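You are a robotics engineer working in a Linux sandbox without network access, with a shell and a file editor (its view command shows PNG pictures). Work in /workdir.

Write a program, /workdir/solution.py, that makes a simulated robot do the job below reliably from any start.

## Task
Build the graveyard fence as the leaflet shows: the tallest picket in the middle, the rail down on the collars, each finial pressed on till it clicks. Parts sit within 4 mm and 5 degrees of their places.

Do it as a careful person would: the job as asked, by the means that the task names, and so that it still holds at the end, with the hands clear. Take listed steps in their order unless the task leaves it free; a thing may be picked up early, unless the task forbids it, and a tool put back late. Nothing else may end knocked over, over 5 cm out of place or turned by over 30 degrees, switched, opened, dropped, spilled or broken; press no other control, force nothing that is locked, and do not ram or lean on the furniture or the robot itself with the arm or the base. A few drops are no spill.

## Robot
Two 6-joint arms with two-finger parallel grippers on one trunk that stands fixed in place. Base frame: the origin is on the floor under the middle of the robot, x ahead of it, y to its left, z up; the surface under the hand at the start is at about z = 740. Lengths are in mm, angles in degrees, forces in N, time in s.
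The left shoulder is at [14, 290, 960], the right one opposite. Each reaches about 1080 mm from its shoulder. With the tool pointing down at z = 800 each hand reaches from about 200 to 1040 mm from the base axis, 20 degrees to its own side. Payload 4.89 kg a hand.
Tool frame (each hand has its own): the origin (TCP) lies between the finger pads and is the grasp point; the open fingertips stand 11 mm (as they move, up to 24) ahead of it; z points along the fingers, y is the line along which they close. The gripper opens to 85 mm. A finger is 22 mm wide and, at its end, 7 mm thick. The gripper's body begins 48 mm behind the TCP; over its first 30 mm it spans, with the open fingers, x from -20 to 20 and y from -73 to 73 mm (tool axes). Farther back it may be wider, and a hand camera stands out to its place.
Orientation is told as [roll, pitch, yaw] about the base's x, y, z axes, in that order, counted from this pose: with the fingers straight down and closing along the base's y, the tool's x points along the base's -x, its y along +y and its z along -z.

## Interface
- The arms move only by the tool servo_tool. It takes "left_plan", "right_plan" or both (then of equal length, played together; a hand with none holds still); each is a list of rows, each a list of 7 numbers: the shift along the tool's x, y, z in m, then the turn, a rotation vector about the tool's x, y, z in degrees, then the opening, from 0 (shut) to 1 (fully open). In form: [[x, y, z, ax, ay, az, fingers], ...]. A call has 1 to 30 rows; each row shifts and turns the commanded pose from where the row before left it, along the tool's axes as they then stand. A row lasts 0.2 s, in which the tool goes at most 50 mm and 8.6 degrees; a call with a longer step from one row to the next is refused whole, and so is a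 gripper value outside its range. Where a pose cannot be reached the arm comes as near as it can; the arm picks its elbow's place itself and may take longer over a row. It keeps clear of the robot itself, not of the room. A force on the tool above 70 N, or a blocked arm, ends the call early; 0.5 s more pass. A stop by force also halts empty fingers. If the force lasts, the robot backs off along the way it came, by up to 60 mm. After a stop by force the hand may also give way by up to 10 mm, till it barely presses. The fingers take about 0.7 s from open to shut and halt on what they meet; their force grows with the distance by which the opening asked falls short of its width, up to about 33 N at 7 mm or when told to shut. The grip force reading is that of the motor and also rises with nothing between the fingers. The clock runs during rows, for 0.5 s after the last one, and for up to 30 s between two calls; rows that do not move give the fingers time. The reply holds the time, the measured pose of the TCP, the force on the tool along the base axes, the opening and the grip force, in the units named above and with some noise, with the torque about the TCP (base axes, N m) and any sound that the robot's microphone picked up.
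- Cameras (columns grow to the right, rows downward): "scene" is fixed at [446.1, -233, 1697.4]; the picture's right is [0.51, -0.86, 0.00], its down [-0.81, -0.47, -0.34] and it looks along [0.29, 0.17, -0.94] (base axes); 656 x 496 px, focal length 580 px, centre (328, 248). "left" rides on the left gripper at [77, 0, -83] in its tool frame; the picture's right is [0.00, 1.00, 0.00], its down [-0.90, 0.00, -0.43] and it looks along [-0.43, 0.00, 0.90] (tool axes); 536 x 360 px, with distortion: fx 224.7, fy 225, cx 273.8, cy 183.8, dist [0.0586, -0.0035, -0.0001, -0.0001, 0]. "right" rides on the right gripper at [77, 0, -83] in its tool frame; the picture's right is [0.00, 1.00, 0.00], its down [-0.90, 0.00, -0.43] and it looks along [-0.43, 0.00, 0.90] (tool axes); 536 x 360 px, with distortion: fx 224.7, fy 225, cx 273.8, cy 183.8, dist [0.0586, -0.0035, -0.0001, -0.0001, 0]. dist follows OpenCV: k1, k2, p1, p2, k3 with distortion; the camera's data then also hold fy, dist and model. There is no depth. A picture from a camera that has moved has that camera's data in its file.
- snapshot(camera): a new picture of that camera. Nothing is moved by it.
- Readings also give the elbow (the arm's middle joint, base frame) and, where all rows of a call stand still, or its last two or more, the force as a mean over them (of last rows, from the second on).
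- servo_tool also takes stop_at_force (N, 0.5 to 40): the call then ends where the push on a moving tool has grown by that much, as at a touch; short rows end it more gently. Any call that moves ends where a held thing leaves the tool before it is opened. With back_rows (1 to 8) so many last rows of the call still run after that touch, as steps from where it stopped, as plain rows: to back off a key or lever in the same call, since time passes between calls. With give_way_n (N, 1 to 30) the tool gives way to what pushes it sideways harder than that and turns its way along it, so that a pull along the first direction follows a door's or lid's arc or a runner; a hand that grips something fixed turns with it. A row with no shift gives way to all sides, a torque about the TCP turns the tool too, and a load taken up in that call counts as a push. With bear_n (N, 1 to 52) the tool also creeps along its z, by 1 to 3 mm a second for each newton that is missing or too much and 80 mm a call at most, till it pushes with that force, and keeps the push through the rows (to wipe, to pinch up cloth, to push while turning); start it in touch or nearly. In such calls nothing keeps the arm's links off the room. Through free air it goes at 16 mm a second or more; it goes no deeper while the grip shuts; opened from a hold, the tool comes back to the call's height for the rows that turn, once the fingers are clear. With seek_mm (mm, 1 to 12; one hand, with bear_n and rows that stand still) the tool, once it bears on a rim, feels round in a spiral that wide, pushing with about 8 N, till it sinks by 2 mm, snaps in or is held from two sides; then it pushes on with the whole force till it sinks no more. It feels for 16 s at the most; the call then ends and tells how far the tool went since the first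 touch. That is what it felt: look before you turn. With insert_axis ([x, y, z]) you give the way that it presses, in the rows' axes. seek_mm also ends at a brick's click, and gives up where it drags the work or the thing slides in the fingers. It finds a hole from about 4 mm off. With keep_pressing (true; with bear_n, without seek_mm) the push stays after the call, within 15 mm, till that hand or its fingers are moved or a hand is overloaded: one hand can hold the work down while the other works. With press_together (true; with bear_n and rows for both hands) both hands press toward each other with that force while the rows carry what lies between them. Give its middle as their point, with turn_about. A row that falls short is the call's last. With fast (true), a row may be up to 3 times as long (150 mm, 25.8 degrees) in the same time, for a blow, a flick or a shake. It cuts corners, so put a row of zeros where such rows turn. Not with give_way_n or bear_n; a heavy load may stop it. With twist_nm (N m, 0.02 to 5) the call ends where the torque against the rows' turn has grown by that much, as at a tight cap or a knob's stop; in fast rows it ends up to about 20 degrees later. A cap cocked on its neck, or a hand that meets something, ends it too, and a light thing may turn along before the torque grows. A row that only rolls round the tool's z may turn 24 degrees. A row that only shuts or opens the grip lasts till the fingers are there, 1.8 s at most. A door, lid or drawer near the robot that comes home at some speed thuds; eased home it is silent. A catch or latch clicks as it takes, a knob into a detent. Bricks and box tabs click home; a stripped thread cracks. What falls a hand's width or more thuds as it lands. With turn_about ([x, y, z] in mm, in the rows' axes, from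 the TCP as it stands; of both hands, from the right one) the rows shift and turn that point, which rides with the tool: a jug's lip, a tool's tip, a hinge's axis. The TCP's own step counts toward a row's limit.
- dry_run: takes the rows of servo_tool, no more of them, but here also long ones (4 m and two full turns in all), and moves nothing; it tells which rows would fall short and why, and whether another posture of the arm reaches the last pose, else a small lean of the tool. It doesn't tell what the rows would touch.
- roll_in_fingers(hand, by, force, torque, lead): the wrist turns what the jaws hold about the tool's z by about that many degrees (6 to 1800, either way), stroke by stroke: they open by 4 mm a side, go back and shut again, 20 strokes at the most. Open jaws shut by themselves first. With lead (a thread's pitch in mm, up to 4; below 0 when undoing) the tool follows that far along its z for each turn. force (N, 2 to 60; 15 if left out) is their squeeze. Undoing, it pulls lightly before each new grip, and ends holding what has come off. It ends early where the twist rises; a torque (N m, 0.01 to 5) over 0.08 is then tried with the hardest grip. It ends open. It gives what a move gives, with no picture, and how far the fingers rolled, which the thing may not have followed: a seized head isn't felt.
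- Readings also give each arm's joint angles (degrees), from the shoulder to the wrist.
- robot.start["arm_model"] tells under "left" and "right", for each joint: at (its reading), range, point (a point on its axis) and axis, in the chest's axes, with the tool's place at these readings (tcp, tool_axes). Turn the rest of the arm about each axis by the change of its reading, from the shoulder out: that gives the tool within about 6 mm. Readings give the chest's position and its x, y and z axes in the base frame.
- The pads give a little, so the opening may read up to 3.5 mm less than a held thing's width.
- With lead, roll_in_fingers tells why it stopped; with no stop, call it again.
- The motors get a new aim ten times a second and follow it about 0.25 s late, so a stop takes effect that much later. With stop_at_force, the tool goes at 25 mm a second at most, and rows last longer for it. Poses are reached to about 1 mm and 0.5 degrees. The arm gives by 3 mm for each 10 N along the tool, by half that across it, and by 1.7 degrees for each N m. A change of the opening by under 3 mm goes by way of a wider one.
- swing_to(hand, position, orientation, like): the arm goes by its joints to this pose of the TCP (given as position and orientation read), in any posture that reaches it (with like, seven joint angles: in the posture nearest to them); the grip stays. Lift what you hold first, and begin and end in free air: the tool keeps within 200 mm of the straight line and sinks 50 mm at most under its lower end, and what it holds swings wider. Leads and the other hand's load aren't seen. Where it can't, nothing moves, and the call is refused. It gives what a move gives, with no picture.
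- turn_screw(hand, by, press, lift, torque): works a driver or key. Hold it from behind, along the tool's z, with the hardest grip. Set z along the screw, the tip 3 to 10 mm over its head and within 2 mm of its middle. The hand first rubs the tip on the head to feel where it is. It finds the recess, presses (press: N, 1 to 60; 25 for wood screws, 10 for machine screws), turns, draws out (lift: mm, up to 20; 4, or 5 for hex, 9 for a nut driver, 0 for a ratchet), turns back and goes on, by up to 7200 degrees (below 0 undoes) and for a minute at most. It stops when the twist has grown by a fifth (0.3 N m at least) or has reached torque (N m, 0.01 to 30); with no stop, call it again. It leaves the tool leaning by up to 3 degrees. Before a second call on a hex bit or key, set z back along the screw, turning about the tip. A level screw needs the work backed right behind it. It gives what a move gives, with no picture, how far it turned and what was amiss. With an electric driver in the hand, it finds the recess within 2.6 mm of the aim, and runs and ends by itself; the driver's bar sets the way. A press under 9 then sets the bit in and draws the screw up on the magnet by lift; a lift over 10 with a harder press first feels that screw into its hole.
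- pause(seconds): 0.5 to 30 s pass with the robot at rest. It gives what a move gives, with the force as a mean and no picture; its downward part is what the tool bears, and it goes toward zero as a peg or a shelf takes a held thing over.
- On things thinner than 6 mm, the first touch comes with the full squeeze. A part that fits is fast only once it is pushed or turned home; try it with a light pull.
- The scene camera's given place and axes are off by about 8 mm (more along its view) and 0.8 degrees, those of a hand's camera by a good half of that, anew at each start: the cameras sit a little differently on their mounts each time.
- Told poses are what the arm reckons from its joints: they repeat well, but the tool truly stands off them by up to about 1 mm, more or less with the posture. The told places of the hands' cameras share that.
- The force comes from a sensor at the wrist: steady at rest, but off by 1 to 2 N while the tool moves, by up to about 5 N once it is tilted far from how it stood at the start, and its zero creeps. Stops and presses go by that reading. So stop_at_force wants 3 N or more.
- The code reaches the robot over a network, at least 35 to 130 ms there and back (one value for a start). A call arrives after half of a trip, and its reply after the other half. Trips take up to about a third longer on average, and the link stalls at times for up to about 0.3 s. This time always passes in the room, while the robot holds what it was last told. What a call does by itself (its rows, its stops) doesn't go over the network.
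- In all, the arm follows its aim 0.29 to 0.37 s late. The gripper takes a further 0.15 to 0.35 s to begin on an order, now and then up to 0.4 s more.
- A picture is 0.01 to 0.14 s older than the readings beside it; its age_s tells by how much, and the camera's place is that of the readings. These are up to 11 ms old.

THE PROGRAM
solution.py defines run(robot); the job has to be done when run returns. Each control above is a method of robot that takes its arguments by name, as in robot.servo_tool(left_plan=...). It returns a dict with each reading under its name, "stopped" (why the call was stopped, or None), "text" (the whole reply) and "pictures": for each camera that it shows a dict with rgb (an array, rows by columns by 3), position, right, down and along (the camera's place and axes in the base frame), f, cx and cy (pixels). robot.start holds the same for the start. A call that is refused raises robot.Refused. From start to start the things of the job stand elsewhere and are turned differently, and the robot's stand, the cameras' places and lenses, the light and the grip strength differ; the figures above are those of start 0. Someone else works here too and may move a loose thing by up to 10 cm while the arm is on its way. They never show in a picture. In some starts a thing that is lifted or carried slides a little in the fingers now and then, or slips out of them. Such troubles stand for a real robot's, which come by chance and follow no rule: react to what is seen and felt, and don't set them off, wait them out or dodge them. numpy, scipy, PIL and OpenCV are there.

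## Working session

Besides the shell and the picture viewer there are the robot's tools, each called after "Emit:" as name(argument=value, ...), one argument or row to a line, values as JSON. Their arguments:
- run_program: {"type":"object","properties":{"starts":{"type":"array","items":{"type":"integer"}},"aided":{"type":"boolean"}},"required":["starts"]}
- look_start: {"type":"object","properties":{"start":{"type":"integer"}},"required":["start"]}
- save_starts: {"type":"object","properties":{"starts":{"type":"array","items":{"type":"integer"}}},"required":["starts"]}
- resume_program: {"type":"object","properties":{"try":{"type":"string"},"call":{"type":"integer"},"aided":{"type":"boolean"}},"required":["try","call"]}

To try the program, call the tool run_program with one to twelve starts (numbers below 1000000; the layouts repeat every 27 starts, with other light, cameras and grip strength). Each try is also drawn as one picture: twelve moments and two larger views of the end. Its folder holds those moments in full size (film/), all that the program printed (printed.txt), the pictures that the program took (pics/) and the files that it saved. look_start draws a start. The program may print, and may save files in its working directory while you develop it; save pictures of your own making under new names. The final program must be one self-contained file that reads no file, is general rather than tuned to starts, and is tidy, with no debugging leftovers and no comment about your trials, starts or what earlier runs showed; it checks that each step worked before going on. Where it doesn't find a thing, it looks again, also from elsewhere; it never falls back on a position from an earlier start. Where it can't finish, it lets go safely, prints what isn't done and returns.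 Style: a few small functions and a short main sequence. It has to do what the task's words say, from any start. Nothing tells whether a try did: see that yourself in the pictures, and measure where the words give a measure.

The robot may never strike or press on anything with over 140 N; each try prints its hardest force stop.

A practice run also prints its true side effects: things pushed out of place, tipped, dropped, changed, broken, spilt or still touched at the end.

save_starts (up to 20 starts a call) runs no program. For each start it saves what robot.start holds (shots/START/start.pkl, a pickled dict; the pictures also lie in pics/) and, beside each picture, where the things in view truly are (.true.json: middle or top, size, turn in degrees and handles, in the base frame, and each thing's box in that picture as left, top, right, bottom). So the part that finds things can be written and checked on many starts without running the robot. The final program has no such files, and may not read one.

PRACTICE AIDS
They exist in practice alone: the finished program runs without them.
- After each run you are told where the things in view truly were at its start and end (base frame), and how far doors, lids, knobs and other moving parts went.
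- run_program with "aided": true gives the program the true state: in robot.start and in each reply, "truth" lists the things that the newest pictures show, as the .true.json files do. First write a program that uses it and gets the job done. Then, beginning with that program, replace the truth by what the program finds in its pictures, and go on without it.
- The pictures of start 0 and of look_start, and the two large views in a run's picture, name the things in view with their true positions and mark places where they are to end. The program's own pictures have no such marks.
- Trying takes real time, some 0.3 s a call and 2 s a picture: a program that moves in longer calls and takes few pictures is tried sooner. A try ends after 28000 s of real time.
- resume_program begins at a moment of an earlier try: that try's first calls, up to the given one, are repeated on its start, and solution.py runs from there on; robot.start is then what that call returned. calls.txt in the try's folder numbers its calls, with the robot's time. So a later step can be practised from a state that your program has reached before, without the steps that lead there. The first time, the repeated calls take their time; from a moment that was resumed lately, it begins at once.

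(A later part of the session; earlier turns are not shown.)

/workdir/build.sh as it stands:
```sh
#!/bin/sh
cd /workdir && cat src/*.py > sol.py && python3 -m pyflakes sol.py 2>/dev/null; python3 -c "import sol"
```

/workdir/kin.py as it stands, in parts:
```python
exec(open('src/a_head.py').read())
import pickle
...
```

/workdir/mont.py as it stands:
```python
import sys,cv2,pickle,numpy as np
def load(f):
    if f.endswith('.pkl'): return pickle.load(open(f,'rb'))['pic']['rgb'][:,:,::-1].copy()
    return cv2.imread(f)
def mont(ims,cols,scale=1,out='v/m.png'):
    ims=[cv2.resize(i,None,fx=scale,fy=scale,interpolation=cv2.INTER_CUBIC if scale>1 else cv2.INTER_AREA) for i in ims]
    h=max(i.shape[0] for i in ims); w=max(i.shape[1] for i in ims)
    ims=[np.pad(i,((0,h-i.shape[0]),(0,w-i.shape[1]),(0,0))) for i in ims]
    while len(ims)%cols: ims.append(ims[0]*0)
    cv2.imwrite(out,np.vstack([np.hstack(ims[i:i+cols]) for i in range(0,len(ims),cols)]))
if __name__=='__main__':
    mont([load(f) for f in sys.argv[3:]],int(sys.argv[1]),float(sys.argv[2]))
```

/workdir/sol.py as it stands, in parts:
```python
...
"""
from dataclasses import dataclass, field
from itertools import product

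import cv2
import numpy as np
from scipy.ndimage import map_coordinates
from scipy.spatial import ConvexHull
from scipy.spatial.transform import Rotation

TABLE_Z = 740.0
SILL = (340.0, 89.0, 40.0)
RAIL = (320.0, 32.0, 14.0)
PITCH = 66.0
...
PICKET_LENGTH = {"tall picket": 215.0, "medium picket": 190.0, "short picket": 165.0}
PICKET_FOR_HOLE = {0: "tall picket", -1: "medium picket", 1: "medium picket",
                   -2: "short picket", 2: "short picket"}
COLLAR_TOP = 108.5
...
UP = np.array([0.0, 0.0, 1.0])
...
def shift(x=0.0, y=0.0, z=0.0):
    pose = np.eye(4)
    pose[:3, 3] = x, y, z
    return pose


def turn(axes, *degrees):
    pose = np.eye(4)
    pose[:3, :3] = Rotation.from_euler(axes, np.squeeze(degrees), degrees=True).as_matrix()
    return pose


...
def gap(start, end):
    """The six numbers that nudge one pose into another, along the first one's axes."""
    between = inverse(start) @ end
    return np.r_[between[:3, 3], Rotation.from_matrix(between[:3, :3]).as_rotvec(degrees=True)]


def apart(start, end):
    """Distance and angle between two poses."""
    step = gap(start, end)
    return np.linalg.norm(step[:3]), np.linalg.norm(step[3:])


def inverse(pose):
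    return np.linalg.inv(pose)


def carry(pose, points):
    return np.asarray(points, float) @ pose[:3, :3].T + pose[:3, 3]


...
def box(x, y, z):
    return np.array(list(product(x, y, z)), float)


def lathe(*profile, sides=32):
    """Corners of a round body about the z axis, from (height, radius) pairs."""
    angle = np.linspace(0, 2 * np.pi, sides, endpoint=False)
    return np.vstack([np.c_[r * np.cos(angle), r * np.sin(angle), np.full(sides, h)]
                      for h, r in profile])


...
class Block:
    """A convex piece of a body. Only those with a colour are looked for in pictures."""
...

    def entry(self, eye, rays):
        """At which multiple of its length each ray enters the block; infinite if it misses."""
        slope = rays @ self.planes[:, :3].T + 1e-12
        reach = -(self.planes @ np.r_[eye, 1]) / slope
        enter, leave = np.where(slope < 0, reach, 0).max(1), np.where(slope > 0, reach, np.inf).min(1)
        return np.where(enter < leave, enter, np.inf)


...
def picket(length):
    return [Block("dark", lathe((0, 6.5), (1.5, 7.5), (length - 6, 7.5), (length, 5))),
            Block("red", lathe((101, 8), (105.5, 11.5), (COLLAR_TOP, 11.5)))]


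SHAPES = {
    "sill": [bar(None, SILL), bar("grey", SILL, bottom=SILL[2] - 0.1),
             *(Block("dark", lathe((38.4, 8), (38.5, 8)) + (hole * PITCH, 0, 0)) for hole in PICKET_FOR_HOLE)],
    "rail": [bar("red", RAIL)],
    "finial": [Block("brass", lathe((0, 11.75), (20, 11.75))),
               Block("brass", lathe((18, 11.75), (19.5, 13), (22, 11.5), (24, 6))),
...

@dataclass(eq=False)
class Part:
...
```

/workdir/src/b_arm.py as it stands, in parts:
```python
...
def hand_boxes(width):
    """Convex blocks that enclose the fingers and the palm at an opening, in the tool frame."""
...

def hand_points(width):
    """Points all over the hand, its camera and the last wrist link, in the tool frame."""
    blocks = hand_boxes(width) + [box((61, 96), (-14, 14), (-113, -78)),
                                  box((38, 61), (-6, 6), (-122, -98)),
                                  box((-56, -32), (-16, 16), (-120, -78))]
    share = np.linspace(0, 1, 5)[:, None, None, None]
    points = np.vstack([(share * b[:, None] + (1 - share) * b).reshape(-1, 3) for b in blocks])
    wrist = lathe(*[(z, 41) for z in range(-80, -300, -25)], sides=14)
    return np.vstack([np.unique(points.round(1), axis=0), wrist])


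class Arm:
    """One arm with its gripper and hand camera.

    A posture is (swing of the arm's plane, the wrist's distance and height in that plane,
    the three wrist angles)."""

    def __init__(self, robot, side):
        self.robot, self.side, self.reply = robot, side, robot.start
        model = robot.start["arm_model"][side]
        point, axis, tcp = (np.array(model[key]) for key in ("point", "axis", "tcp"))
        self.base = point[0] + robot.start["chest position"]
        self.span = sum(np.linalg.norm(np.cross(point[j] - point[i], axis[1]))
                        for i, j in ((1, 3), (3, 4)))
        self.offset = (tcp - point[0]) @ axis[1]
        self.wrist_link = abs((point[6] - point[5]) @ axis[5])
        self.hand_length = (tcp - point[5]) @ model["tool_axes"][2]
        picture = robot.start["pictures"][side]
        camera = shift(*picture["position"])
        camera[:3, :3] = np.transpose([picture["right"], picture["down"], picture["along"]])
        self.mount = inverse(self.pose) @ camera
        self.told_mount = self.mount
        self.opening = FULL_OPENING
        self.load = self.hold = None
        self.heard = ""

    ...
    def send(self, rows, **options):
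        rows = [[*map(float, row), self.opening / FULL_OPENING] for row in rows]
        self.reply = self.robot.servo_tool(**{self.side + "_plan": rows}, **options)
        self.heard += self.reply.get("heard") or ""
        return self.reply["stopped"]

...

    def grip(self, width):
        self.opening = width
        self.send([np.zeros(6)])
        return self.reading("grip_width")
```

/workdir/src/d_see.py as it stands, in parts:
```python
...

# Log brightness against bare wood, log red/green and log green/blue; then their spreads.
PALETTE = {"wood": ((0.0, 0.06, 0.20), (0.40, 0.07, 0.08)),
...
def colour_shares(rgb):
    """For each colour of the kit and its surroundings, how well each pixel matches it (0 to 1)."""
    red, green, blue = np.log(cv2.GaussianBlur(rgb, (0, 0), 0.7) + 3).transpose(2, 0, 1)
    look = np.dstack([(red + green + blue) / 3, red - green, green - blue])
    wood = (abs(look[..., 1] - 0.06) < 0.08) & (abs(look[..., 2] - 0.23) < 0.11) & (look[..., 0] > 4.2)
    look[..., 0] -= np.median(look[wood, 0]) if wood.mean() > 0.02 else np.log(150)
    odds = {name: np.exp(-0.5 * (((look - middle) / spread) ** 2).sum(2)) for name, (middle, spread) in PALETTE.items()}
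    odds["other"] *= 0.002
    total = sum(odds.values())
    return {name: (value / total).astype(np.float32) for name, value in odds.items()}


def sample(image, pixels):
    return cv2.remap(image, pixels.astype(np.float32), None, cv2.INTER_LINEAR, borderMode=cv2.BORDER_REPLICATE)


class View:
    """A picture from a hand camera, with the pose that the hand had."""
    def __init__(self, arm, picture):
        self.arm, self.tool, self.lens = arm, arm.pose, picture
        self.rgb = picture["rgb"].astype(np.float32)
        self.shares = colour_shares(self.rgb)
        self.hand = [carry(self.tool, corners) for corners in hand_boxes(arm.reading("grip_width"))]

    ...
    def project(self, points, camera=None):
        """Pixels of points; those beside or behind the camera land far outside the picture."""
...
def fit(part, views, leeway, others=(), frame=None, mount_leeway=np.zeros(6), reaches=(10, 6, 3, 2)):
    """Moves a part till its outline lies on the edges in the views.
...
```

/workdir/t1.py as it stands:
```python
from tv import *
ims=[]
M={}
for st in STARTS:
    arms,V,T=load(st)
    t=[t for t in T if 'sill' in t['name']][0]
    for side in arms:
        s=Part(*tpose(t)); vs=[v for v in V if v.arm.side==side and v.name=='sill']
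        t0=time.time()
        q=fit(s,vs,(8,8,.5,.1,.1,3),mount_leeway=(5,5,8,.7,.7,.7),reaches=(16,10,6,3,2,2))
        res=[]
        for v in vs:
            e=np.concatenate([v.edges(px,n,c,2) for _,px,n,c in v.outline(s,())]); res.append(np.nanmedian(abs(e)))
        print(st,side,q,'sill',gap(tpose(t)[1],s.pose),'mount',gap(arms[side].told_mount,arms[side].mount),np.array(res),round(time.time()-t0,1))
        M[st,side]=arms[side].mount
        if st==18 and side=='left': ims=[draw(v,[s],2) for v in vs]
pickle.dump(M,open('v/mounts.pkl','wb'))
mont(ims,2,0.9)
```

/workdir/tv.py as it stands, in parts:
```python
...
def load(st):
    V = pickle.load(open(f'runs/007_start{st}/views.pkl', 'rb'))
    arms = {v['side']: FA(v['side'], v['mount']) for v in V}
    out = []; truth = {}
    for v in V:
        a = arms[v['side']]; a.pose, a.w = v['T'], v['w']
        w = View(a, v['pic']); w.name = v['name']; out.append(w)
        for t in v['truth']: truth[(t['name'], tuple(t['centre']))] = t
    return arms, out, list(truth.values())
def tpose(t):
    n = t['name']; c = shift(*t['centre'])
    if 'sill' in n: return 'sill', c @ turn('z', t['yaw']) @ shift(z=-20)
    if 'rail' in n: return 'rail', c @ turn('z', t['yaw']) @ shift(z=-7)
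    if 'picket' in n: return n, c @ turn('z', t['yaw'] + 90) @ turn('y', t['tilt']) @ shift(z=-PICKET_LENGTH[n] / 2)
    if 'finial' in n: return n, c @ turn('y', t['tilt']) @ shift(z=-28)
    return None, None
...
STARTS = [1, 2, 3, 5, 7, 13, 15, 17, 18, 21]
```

```bash
cd /workdir
python3 - <<'E'
p='src/c_parts.py'; s=open(p).read()
s=s.replace('lathe((101, 8), (105.5, 11.5), (COLLAR_TOP, 11.5))','lathe((99.5, 7.6), (105, 11.5), (COLLAR_TOP, 11.5))')
s=s.replace('''    def entry(self, eye, rays):''','''    def distance(self, points):
        """At least how far each point is from the block; negative inside it."""
        return (points @ self.planes[:, :3].T + self.planes[:, 3]).max(axis=1)

    @cached_property
    def skin(self):
        """Points all over the surface, about 5 mm apart."""
        spans = zip(self.corners.min(axis=0), self.corners.max(axis=0))
        grid = box(*(np.linspace(low, high, int((high - low) / 5) + 2) for low, high in spans))
        nearest = self.planes[(grid @ self.planes[:, :3].T + self.planes[:, 3]).argmax(axis=1), :3]
        distance = self.distance(grid)
        return (grid - nearest * distance[:, None])[abs(distance) < 3]

    def entry(self, eye, rays):''')
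i=s.index('@dataclass(eq=False)')
s=s[:i]+'''RESTS = {"sill": [shift(z=TABLE_Z)],
         "rail": [shift(z=BOARD_Z + 3)],
         "finial": [shift(z=BOARD_Z - 4), shift(z=BOARD_Z + 8) @ turn("y", 96)],
         **{name: [shift(z=BOARD_Z + 11) @ turn("y", 90)] for name in PICKET_LENGTH}}
RACK_BARS = np.vstack([Block(None, box((-3, 8), (-25, 25), (start, start + 10))).skin for start in (16, 128)])


@dataclass(eq=False)
class Part:
    """A part of the kit. Its origin is the middle of its foot, and z runs up from there."""
    name: str
    pose: np.ndarray

    @property
    def kind(self):
        return self.name.split()[-1]

    @property
    def blocks(self):
        return SHAPES[self.name]

    @property
    def skin(self):
        return carry(self.pose, np.vstack([block.skin for block in self.blocks]))

    @property
    def middle(self):
        return self.skin.mean(axis=0)

    def distance(self, points):
        local = carry(inverse(self.pose), np.atleast_2d(points))
        return np.min([block.distance(local) for block in self.blocks], axis=0)


'''
open(p,'w').write(s)
p='src/a_head.py'; s=open(p).read()
s=s.replace('from dataclasses import dataclass, field\n','from dataclasses import dataclass\nfrom functools import cached_property, lru_cache\n')
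s=s.replace('from scipy.ndimage import map_coordinates\nfrom scipy.spatial import ConvexHull','from scipy.ndimage import maximum_filter\nfrom scipy.spatial import ConvexHull, KDTree')
s=s.replace('TABLE_Z = 740.0\n','TABLE_Z = 740.0\nBOARD_Z = 749.0\n')
open(p,'w').write(s)
p='src/d_see.py'; s=open(p).read()
s=s.replace('''    total = sum(odds.values())
    return {name: (value / total).astype(np.float32) for name, value in odds.items()}''','''    total = sum(odds.values())
    shares = {name: value / total for name, value in odds.items()}
    shares["relief"] = np.hypot(*np.gradient(cv2.GaussianBlur(look[..., 0], (0, 0), 1.5)))
    return {name: share.astype(np.float32) for name, share in shares.items()}''')
open(p,'w').write(s)
E
cat > src/e_find.py <<'E'
# ---------------------------------------------------------------- finding

CELL = 3.0
GRID = np.stack(np.meshgrid(np.arange(300, 1200, CELL), np.arange(-750, 550, CELL), indexing="ij"), axis=-1)


def level(height):
    return np.dstack([GRID, np.full(GRID.shape[:2], height)])


def from_above(views, colour, height, hidden=()):
    """Each view's share of a colour on a level plane, and the weight that it deserves there."""
    plane, shares, weights = level(height), [], []
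    for view in views:
        margin = view.margin
        for part in hidden:
            cv2.fillConvexPoly(margin, cv2.convexHull(view.project(part.skin).astype(np.int32)), 0)
        pixels = view.project(plane)
        shares.append(sample(view.shares[colour], pixels))
        weights.append((sample(cv2.erode(margin, np.ones((9, 9))), pixels) > 0)
                       / np.linalg.norm((plane - view.tool[:3, 3]) / 300, axis=2) ** 2)
    return np.array(shares), np.array(weights)


def mosaic(views, colour, height, hidden=()):
    shares, weights = from_above(views, colour, height, hidden)
    return ((shares * weights).sum(axis=0) / (weights.sum(axis=0) + 1e-6)).astype(np.float32)


def sightings(name, rest, views, hidden=(), most=14):
    """Poses at which the views show something like a part that rests in a given way, best first."""
    blocks = [block for block in SHAPES[name] if block.colour]
    corners = carry(rest, np.vstack([block.corners for block in blocks]))
    middle = (corners.min(axis=0) + corners.max(axis=0)) / 2
    maps = {colour: mosaic(views, colour, middle[2], hidden) for colour in {block.colour for block in blocks}}
    length, width = np.ptp(corners[:, :2], axis=0)
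    half = int(length / 2 / CELL) + 8
    angles = np.linspace(0, 360, int(length / 3) if length > 1.5 * width else 1, endpoint=False)
    poses, scores = [turn("z", angle) @ shift(*-middle[:2]) @ rest for angle in angles], []
    for pose in poses:
        stencil = np.zeros((2 * half + 1,) * 2, np.uint8)
        for block in blocks:
            outline = (carry(pose, block.corners)[:, 1::-1] / CELL + half).round().astype(np.int32)
            cv2.fillConvexPoly(stencil, cv2.convexHull(outline), list(maps).index(block.colour) + 1)
        around = (cv2.dilate(stencil, np.ones((9, 9))) > 0) & (stencil == 0)
        scores.append(0)
        for number, (colour, image) in enumerate(maps.items(), 1):
            kernel = (stencil == number) / (stencil == number).sum() - around / around.sum()
            scores[-1] += cv2.filter2D(image, -1, kernel) * (1 if colour == blocks[0].colour else 0.4)
    scores = np.array(scores)
    peaks = np.argwhere((scores == maximum_filter(scores, (3, 7, 7), mode="wrap")) & (scores > 0.25))
    peaks = sorted(peaks, key=lambda peak: -scores[tuple(peak)])[:most]
    return [shift(*GRID[row, column]) @ poses[angle] for angle, row, column in peaks]


def find_parts(names, views, known):
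    """As many of the named parts as the views show, apart from those that are known."""
    rated = []
    for name in sorted(set(names)):
        for rest in RESTS[name]:
            for pose in sightings(name, rest, views, known):
                part = Part(name, pose)
                hits, misses = fit(part, views, (8, 8, 8, 8, 8, 8), known, reaches=(8, 5, 3, 2))
                if hits > 30 + misses and TABLE_Z - 6 < part.skin[:, 2].min() < BOARD_Z + 45:
                    rated.append((hits - misses, part))
    wanted, found = list(names), []
    for _, part in sorted(rated, key=lambda entry: -entry[0]):
        if part.name in wanted and all(other.distance(part.middle) > 9 for other in found):
            wanted.remove(part.name)
            found.append(part)
    return found


def find_clutter(views, parts):
    """Points on all else that stands on the table. What is white is the leaflet, leaning back."""
    shares, weights = from_above(views, "wood", TABLE_Z, parts)
    bare = (shares * (weights > 0)).max(axis=0) > 0.5
    covered = cv2.morphologyEx(np.uint8(weights.any(axis=0) & ~bare), cv2.MORPH_OPEN, np.ones((7, 7))) > 0
    _, patches, sizes, _ = cv2.connectedComponentsWithStats(cv2.erode(np.uint8(bare), np.ones((5, 5))))
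    table = np.zeros(bare.shape, np.uint8)
    wood = cv2.findNonZero(np.uint8(patches == 1 + sizes[1:, cv2.CC_STAT_AREA].argmax()))
    cv2.fillConvexPoly(table, cv2.convexHull(wood), 1)
    ahead = GRID[..., 0]
    covered &= ahead > np.where(table, ahead, np.inf).min(axis=0) + 20
    depth = ahead - np.maximum.accumulate(np.where(covered, 0, ahead), axis=0)
    white = cv2.dilate(cv2.blur(mosaic(views, "white", TABLE_Z, parts), (9, 9)), np.ones((15, 15))) > 0.4
    height = np.where(white, np.minimum(2.4 * depth, 275), 100)
    cells = np.dstack([GRID, height])[::3, ::3][covered[::3, ::3]]
    return np.vstack([cells * (1, 1, share) + TABLE_Z * UP for share in (0.5, 1)])


def find_free_spots(views):
    """Places where the table or the board is bare and level."""
    rough = (mosaic(views, "relief", BOARD_Z - 4) > 0.022) | (mosaic(views, "wood", BOARD_Z - 4) < 0.5)
    room = cv2.distanceTransform(np.uint8(~rough), cv2.DIST_L2, 3) * CELL
    return GRID[::6, ::6][room[::6, ::6] > 25]


E
./build.sh; cat > t5.py <<'E'
from tv import *
import sys
M=pickle.load(open('v/mounts.pkl','rb'))
ims=[]
NAMES=['rail']+list(PICKET_FOR_HOLE.values())+['finial']*5
for st in STARTS:
    arms,V,T=load(st); S=[v for v in V if v.name=='survey']
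    P=[Part(*tpose(t)) for t in T if tpose(t)[0]]
    t0=time.time()
    g=sightings('sill',RESTS['sill'][0],S)
    sill=[p for p in P if p.name=='sill'][0]
    print(st,'sill',len(g),gap(sill.pose,g[0])[[0,1,5]],round(time.time()-t0,1),end=' ')
    for side in arms: arms[side].mount=M[st,side]
    F=find_parts(NAMES,S,[sill])
    out=[]
    for p in F:
        q=min(P,key=lambda q:np.linalg.norm(q.middle-p.middle))
        d=np.linalg.norm(q.middle-p.middle); a=np.degrees(np.arccos(min(1,p.pose[:3,2]@q.pose[:3,2])))
        if q.name!=p.name or d>2.5 or a>4: out.append((p.name,q.name,round(d,1),round(a),p.middle.round()))
    print('found',len(F),'of',len(P)-1,out,round(time.time()-t0,1))
    C=find_clutter(S,F+[sill]); sp=find_free_spots(S)
    im=np.dstack([mosaic(S,c,745) for c in ('dark','wood','wood')]); im=(im*200).astype('u1')
    ij=lambda p:(int((p[1]+750)/3),int((p[0]-300)/3))
    for c in C[len(C)//2:]: cv2.circle(im,ij(c),1,(0,0,int(min(255,c[2]-740))),-1)
    for c in sp: cv2.circle(im,ij(c),1,(255,255,255),-1)
    for p in F+[sill]:
        for c in p.skin: im[ij(c)[::-1]]=(0,255,0)
    ims.append(im)
mont(ims,4,1.1)
E
python3 t5.py
```

```text
1 sill 14 [ 3.07  3.95 -0.2 ] 2.7 found 11 of 11 [] 17.7
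2 sill 14 [ 1.88 -1.2   1.17] 2.5 found 11 of 11 [('rail', 'rail', np.float64(0.8), 6, array([667., -96., 763.])), ('finial', 'finial', np.float64(2.8), 3, array([492.,  10., 774.]))] 16.3
3 sill 14 [ -3.75  -4.47 179.76] 2.4 found 11 of 11 [] 17.2
5 sill 14 [-2.36  6.89 -0.98] 2.7 found 11 of 11 [('finial', 'finial', np.float64(0.9), 4, array([774., -84., 752.]))] 20.5
7 sill 14 [ 2.94  1.16 -0.98] 2.5 found 11 of 11 [('finial', 'finial', np.float64(2.8), 5, array([ 526., -464.,  774.]))] 16.8
13 sill 14 [ -0.   -4.  179.2] 1.9 found 11 of 11 [] 15.4
15 sill 14 [-705.48   -1.38   84.81] 2.4 found 11 of 11 [('rail', 'rail', np.float64(3.4), 6, array([ 808., -240.,  761.]))] 16.7
17 sill 14 [  -0.02    1.   -179.8 ] 2.0 found 11 of 11 [] 16.1
18 sill 14 [-1.66 -2.29  0.24] 1.8 found 11 of 11 [] 15.1
21 sill 14 [ -0.05   6.08 178.17] 2.1 found 11 of 11 [] 15.1
```

View /workdir/v/m.png

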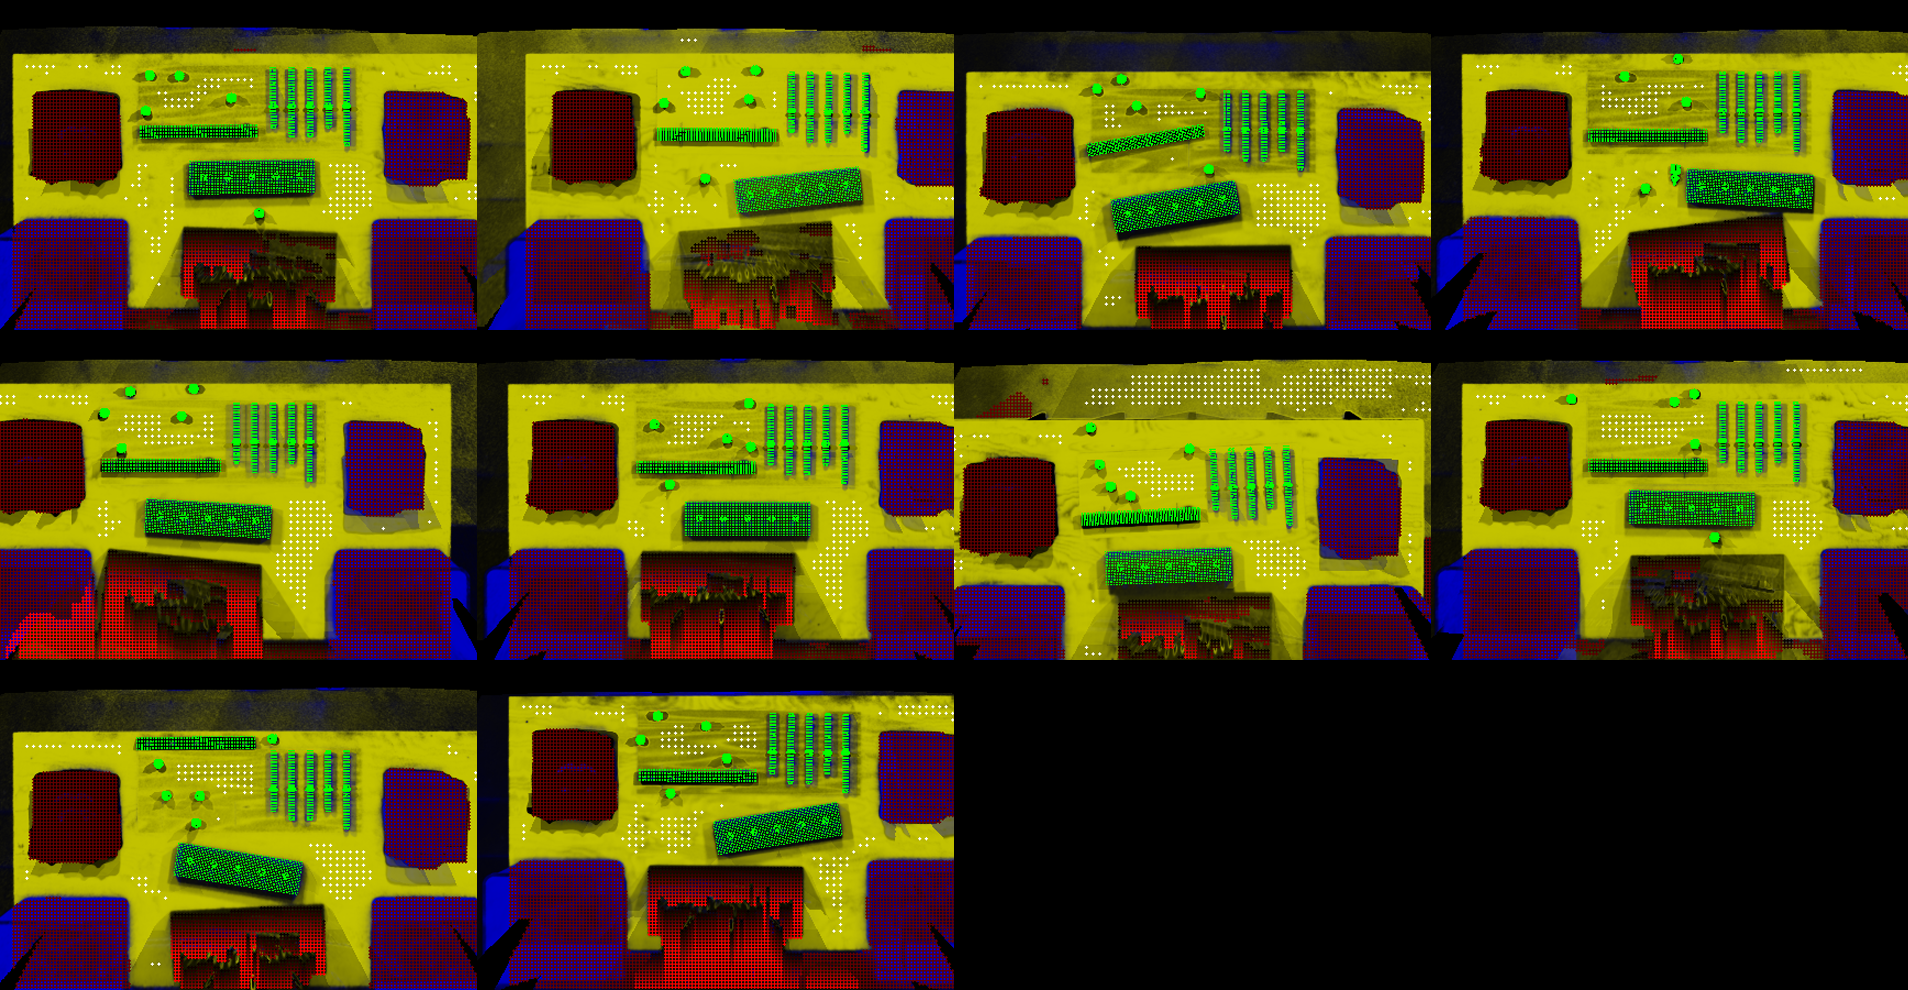

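```bash
cd /workdir && cat > t6.py <<'E'
from tv import *
M=pickle.load(open('v/mounts.pkl','rb'))
for st in STARTS:
    arms,V,T=load(st)
    for side in arms: arms[side].mount=M[st,side]
    P=[Part(*tpose(t)) for t in T if tpose(t)[0]]
    sill=[p for p in P if p.name=='sill'][0]; pk=sorted([p for p in P if p.kind=='picket'],key=lambda p:p.pose[1,3])[2]
    bx,by=pk.pose[0,3]+105,pk.pose[1,3]-165
    G=lambda x,y,z:box(np.linspace(*x,12),np.linspace(*y,12),(z,))
    reg=dict(board=G((bx-80,bx+30),(by-250,by+30),749),table=np.r_[G((bx-160,bx-130),(by-400,by+400),740),G((bx+130,bx+250),(by+310,by+350),740)],floor=G((bx-290,bx-230),(by-300,by+300),740),
      leaf=G((bx+350,bx+400),(by-150,by+60),740),sill=carry(sill.pose,G((-150,150),(15,40),40)))
    for side in arms:
        out={k:[] for k in reg}; wb=[]
        for v in V:
            if v.arm.side!=side: continue
            r,g,b=np.log(cv2.GaussianBlur(v.rgb,(0,0),.7)+3).transpose(2,0,1); L=np.dstack([(r+g+b)/3,r-g,g-b]); m=v.margin
            w=(abs(L[...,1]-.06)<.1)&(abs(L[...,2]-.26)<.12)&(L[...,0]>4.4); wb.append(np.median(L[w],0))
            for k,p in reg.items():
                px=v.project(p)[None]; ok=sample(m,px)[0]>8
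                if ok.sum()>40: out[k].append(np.median(sample(L,px)[0][ok],0)-wb[0]*(1,1,1))
        f=lambda a:' '.join('%3d'%(100*x) for x in a)
        print('%2d'%st,side[0],'wb',f(wb[0]),'sd',f(np.std(wb,0)),*['| %s %s'%(k[0:2],f(np.mean(o,0)) if o else '-') for k,o in out.items()],'sillsd',f(np.std(out['sill'],0)))
E
python3 t6.py
```

```text
 1 l wb 492   9  20 sd   6   0   1 | bo  14  -1  -3 | ta  -8   1   3 | fl - | le   8  -3 -13 | si -45  -6 -13 sillsd   9   0   0
 1 r wb 489   5  19 sd   7   0   0 | bo   6  -2  -4 | ta  -8   0   0 | fl - | le  10  -4 -14 | si -41  -7 -15 sillsd   9   0   0
 2 l wb 484   2  22 sd   4   0   0 | bo  18  -1  -3 | ta  -9   1   4 | fl - | le  -1  -3 -14 | si -37  -6 -13 sillsd   6   0   0
 2 r wb 485   5  24 sd   7   0   1 | bo  24  -1  -3 | ta   0   1   3 | fl - | le   5  -3 -14 | si -31  -6 -13 sillsd   9   0   0
 3 l wb 522   3  17 sd   8   0   0 | bo  -3  -1  -2 | ta  -1   0   1 | fl -50  -3  -8 | le   5  -3 -14 | si -41  -7 -14 sillsd   6   0   0
 3 r wb 512   5  17 sd   5   0   0 | bo   7  -1  -2 | ta   3   0   0 | fl -37  -4  -9 | le  12  -3 -14 | si -32  -7 -14 sillsd   8   0   0
 5 l wb 490   5  19 sd   7   0   0 | bo  18  -1  -3 | ta -16  -1  -3 | fl - | le  -1  -3 -12 | si -40  -6 -14 sillsd   7   0   0
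 5 r wb 492   3  18 sd   5   0   0 | bo  16  -2  -5 | ta -20  -3  -6 | fl - | le   5  -4 -14 | si -36  -7 -15 sillsd   3   0   0
 7 l wb 470   6  19 sd   4   0   0 | bo  22  -1  -4 | ta  -2   1   3 | fl - | le   9  -4 -14 | si -30  -7 -15 sillsd   6   0   0
 7 r wb 489   7  19 sd   5   0   0 | bo  13  -1  -3 | ta  -4   0   2 | fl - | le   0  -3 -13 | si -38  -7 -14 sillsd   4   0   0
13 l wb 495   9  20 sd   7   0   1 | bo  18  -1  -3 | ta  -2   1   3 | fl - | le  -7  -3 -14 | si -37  -6 -14 sillsd   6   0   0
13 r wb 485   5  18 sd   7   0   0 | bo   7  -1  -3 | ta   1   0   2 | fl - | le  -3  -3 -14 | si -40  -7 -14 sillsd   9   0   0
15 l wb 462   7  23 sd   4   0   1 | bo  18  -1  -4 | ta -10   1   3 | fl -42  -3  -9 | le -10  -3 -15 | si -33  -6 -15 sillsd   3   0   0
15 r wb 485   9  22 sd   8   0   1 | bo  17  -2  -4 | ta   1   0   1 | fl -39  -3  -9 | le -19  -3 -15 | si -38  -6 -15 sillsd   5   0   0
17 l wb 505   9  21 sd   5   0   1 | bo  29   0  -1 | ta   0   1   5 | fl - | le   9  -2 -11 | si -31  -5 -11 sillsd   5   0   0
17 r wb 506   4  19 sd   5   0   0 | bo  15  -1  -3 | ta   1   0   1 | fl - | le   1  -3 -13 | si -33  -6 -13 sillsd   6   0   0
18 l wb 495   2  18 sd   9   0   1 | bo  14  -1  -3 | ta  -4   1   3 | fl -55  -3  -8 | le  -1  -3 -14 | si -49  -7 -14 sillsd  10   0   0
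18 r wb 491   5  19 sd   5   0   0 | bo  10  -1  -3 | ta -14   0   2 | fl -45  -3  -8 | le   0  -3 -14 | si -45  -6 -14 sillsd   7   0   0
21 l wb 499   2  17 sd   6   0   0 | bo  27  -2  -4 | ta  -6   0   2 | fl - | le -12  -4 -14 | si -36  -7 -14 sillsd   9   0   0
21 r wb 506   0  18 sd   7   0   0 | bo  12  -1  -3 | ta  -1   0   1 | fl - | le -12  -4 -14 | si -39  -7 -14 sillsd  12   0   0
```

```bash
cd /workdir && python3 - <<'E'
p='src/d_see.py'; s=open(p).read()
i=s.index('# Log brightness'); j=s.index('def sample(')
s=s[:i]+'''# Log brightness, log red/green and log green/blue, less those of bare wood; then their spreads.
PALETTE = {"wood": ((0.0, 0.005, 0.01), (0.38, 0.055, 0.06)),
           "grey": ((-0.48, -0.055, -0.125), (0.30, 0.05, 0.05)),
           "dark": ((-1.45, -0.05, -0.14), (0.45, 0.11, 0.12)),
           "white": ((0.10, -0.03, -0.14), (0.25, 0.05, 0.05)),
           "red": ((-0.70, 0.40, 0.09), (0.55, 0.12, 0.12)),
           "brass": ((-0.75, 0.21, 0.66), (0.55, 0.10, 0.21)),
           "other": ((-0.50, 0.0, 0.0), (4.0, 4.0, 4.0))}


def tones(rgb):
    red, green, blue = np.log(cv2.GaussianBlur(rgb.astype(np.float32), (0, 0), 0.7) + 3).transpose(2, 0, 1)
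    return np.dstack([(red + green + blue) / 3, red - green, green - blue])


def wood_tone(rgb):
    """How a camera renders bare wood, from a picture that shows plenty of it."""
    tone = tones(rgb)
    return np.median(tone[(abs(tone[..., 1:] - (0.06, 0.26)) < 0.12).all(axis=2) & (tone[..., 0] > 4.4)], axis=0)


def colour_shares(rgb, wood):
    """For each colour of the kit and its surroundings, how well each pixel matches it (0 to 1)."""
    tone = tones(rgb) - wood
    bare = (abs(tone) < (0.7, 0.05, 0.06)).all(axis=2)
    tone[..., 0] -= np.median(tone[bare, 0]) if bare.mean() > 0.08 else 0
    odds = {name: np.exp(-0.5 * (((tone - middle) / spread) ** 2).sum(axis=2))
            for name, (middle, spread) in PALETTE.items()}
    odds["other"] *= 0.001
    total = sum(odds.values())
    shares = {name: value / total for name, value in odds.items()}
    shares["relief"] = np.hypot(*np.gradient(cv2.GaussianBlur(tone[..., 0], (0, 0), 1.5)))
    return {name: share.astype(np.float32) for name, share in shares.items()}


'''+s[j:]
s=s.replace('colour_shares(self.rgb)','colour_shares(self.rgb, arm.wood)')
open(p,'w').write(s)
p='src/e_find.py'; s=open(p).read()
s=s.replace('TABLE_Z - 6 <','TABLE_Z - 20 <').replace('np.ones((15, 15))) > 0.4','np.ones((15, 15))) > 0.3')
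s=s.replace('(mosaic(views, "wood", BOARD_Z - 4) < 0.5)','(mosaic(views, "wood", BOARD_Z - 4) < 0.75)')
open(p,'w').write(s)
p='src/b_arm.py'; s=open(p).read()
i=s.index('def hand_points'); j=s.index('class Arm')
s=s[:i]+'''@lru_cache
def hand_blocks(width):
    """The whole hand, with its camera and the last wrist link."""
    rest = [box((61, 96), (-14, 14), (-113, -78)), box((38, 61), (-6, 6), (-122, -98)),
            box((-56, -32), (-16, 16), (-120, -78)), lathe((-290, 42), (-78, 42), sides=12)]
    return [Block(None, corners) for corners in hand_boxes(width) + rest]


'''+s[j:]
s=s.replace('''        self.mount = inverse(self.pose) @ camera
        self.told_mount = self.mount
''','''        self.mount = self.told_mount = inverse(self.pose) @ camera
        self.wood = wood_tone(picture["rgb"])
''')
s=s.replace('''    def grip(self, width):''','''    def look(self):
        self.send([np.zeros(6)])
        return View(self, self.robot.snapshot(camera=self.side)["pictures"][self.side])

    def grip(self, width):''')
open(p,'w').write(s)
p='tv.py'; s=open(p).read()
s=s.replace("a = arms[v['side']]; a.pose","a = arms[v['side']]; a.wood = getattr(a,'wood',wood_tone(v['pic']['rgb'])); a.pose")
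open(p,'w').write(s)
p='t5.py'; s=open(p).read()
s=s.replace("g=sightings('sill',RESTS['sill'][0],S)","g=[p.pose for p in find_parts(['sill'],S[2:],())]").replace("[[0,1,5]]","[[0,1,2,5]]")
open(p,'w').write(s)
E
./build.sh; python3 t5.py; python3 t1.py | cut -c1-60 | tr '\n' ';' | sed 's/np.int64//g' | cut -c1-1500;  python3 t5.py >/dev/null
```

```text
1 sill 1 [ 2.39  7.11 -1.73  0.35] 4.1 found 11 of 11 [] 17.3
2 sill 1 [-0.02  4.98 -8.23 -0.19] 3.5 found 11 of 11 [('rail', 'rail', np.float64(0.8), 6, array([667., -96., 763.])), ('finial', 'finial', np.float64(2.8), 3, array([492.,  10., 774.]))] 16.8
3 sill 1 [  -5.49   -1.44   -2.81 -179.83] 3.4 found 11 of 11 [] 18.5
5 sill 1 [  -3.26    5.75    0.21 -179.81] 3.5 found 11 of 11 [('finial', 'finial', np.float64(0.9), 4, array([774., -84., 752.]))] 16.7
7 sill 1 [ 3.26 -0.74 -1.7  -0.37] 4.0 found 11 of 11 [('finial', 'finial', np.float64(2.8), 5, array([ 526., -464.,  774.]))] 17.5
13 sill 1 [  3.92   3.87  -7.09 179.57] 3.6 found 11 of 11 [('rail', 'rail', np.float64(0.4), 4, array([ 674., -153.,  764.]))] 17.7
15 sill 1 [-1.67 -8.41 11.4   0.28] 4.8 found 11 of 11 [] 18.9
17 sill 1 [ 2.37 -1.19 14.51  0.62] 3.7 found 11 of 11 [] 19.6
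18 sill 1 [-2.44  1.53 -1.98  0.06] 4.6 found 11 of 11 [] 22.3
21 sill 1 [ -2.28   6.01  -0.01 179.68] 4.5 found 11 of 11 [] 20.9
1 left ((1031), (10)) sill [ 0.16  1.1  -0.3;1 right ((1045), (19)) sill [ 0.58 -0.03 -0.;2 left ((1023), (25)) sill [-0.23  0.34 -0.4;2 right ((1110), (23)) sill [-0.63 -0.34 -0.;3 left ((1086), (21)) sill [-0.57 -0.16 -0.3;3 right ((1031), (18)) sill [ 0.82  0.43 -0.;5 left ((1024), (32)) sill [ 0.89  0.78 -0.8;5 right ((1086), (27)) sill [ 0.64  0.3   0.;7 left ((1083), (38)) sill [-0.18  0.44  0.5;7 right ((1038), (19)) sill [-0.26  0.23 -0.;13 left ((1040), (13)) sill [ 0.49  0.13  0.;13 right ((1027), (31)) sill [ 0.05  0.09 -0;15 left ((1103), (21)) sill [-0.5  -0.01  0.;15 right ((1004), (30)) sill [-0.68 -0.01 -0;17 left ((1050), (6)) sill [ 0.37 -0.77 -0.5;17 right ((1031), (14)) sill [ 0.4  -0.41 -0;18 left ((1122), (21)) sill [-0.36  0.15 -0.;18 right ((1048), (20)) sill [-0.78 -0.04  0;21 left ((1028), (28)) sill [ 0.38 -0.09  0.;21 right ((1021), (23)) sill [ 0.32 -0.28 -0;
```

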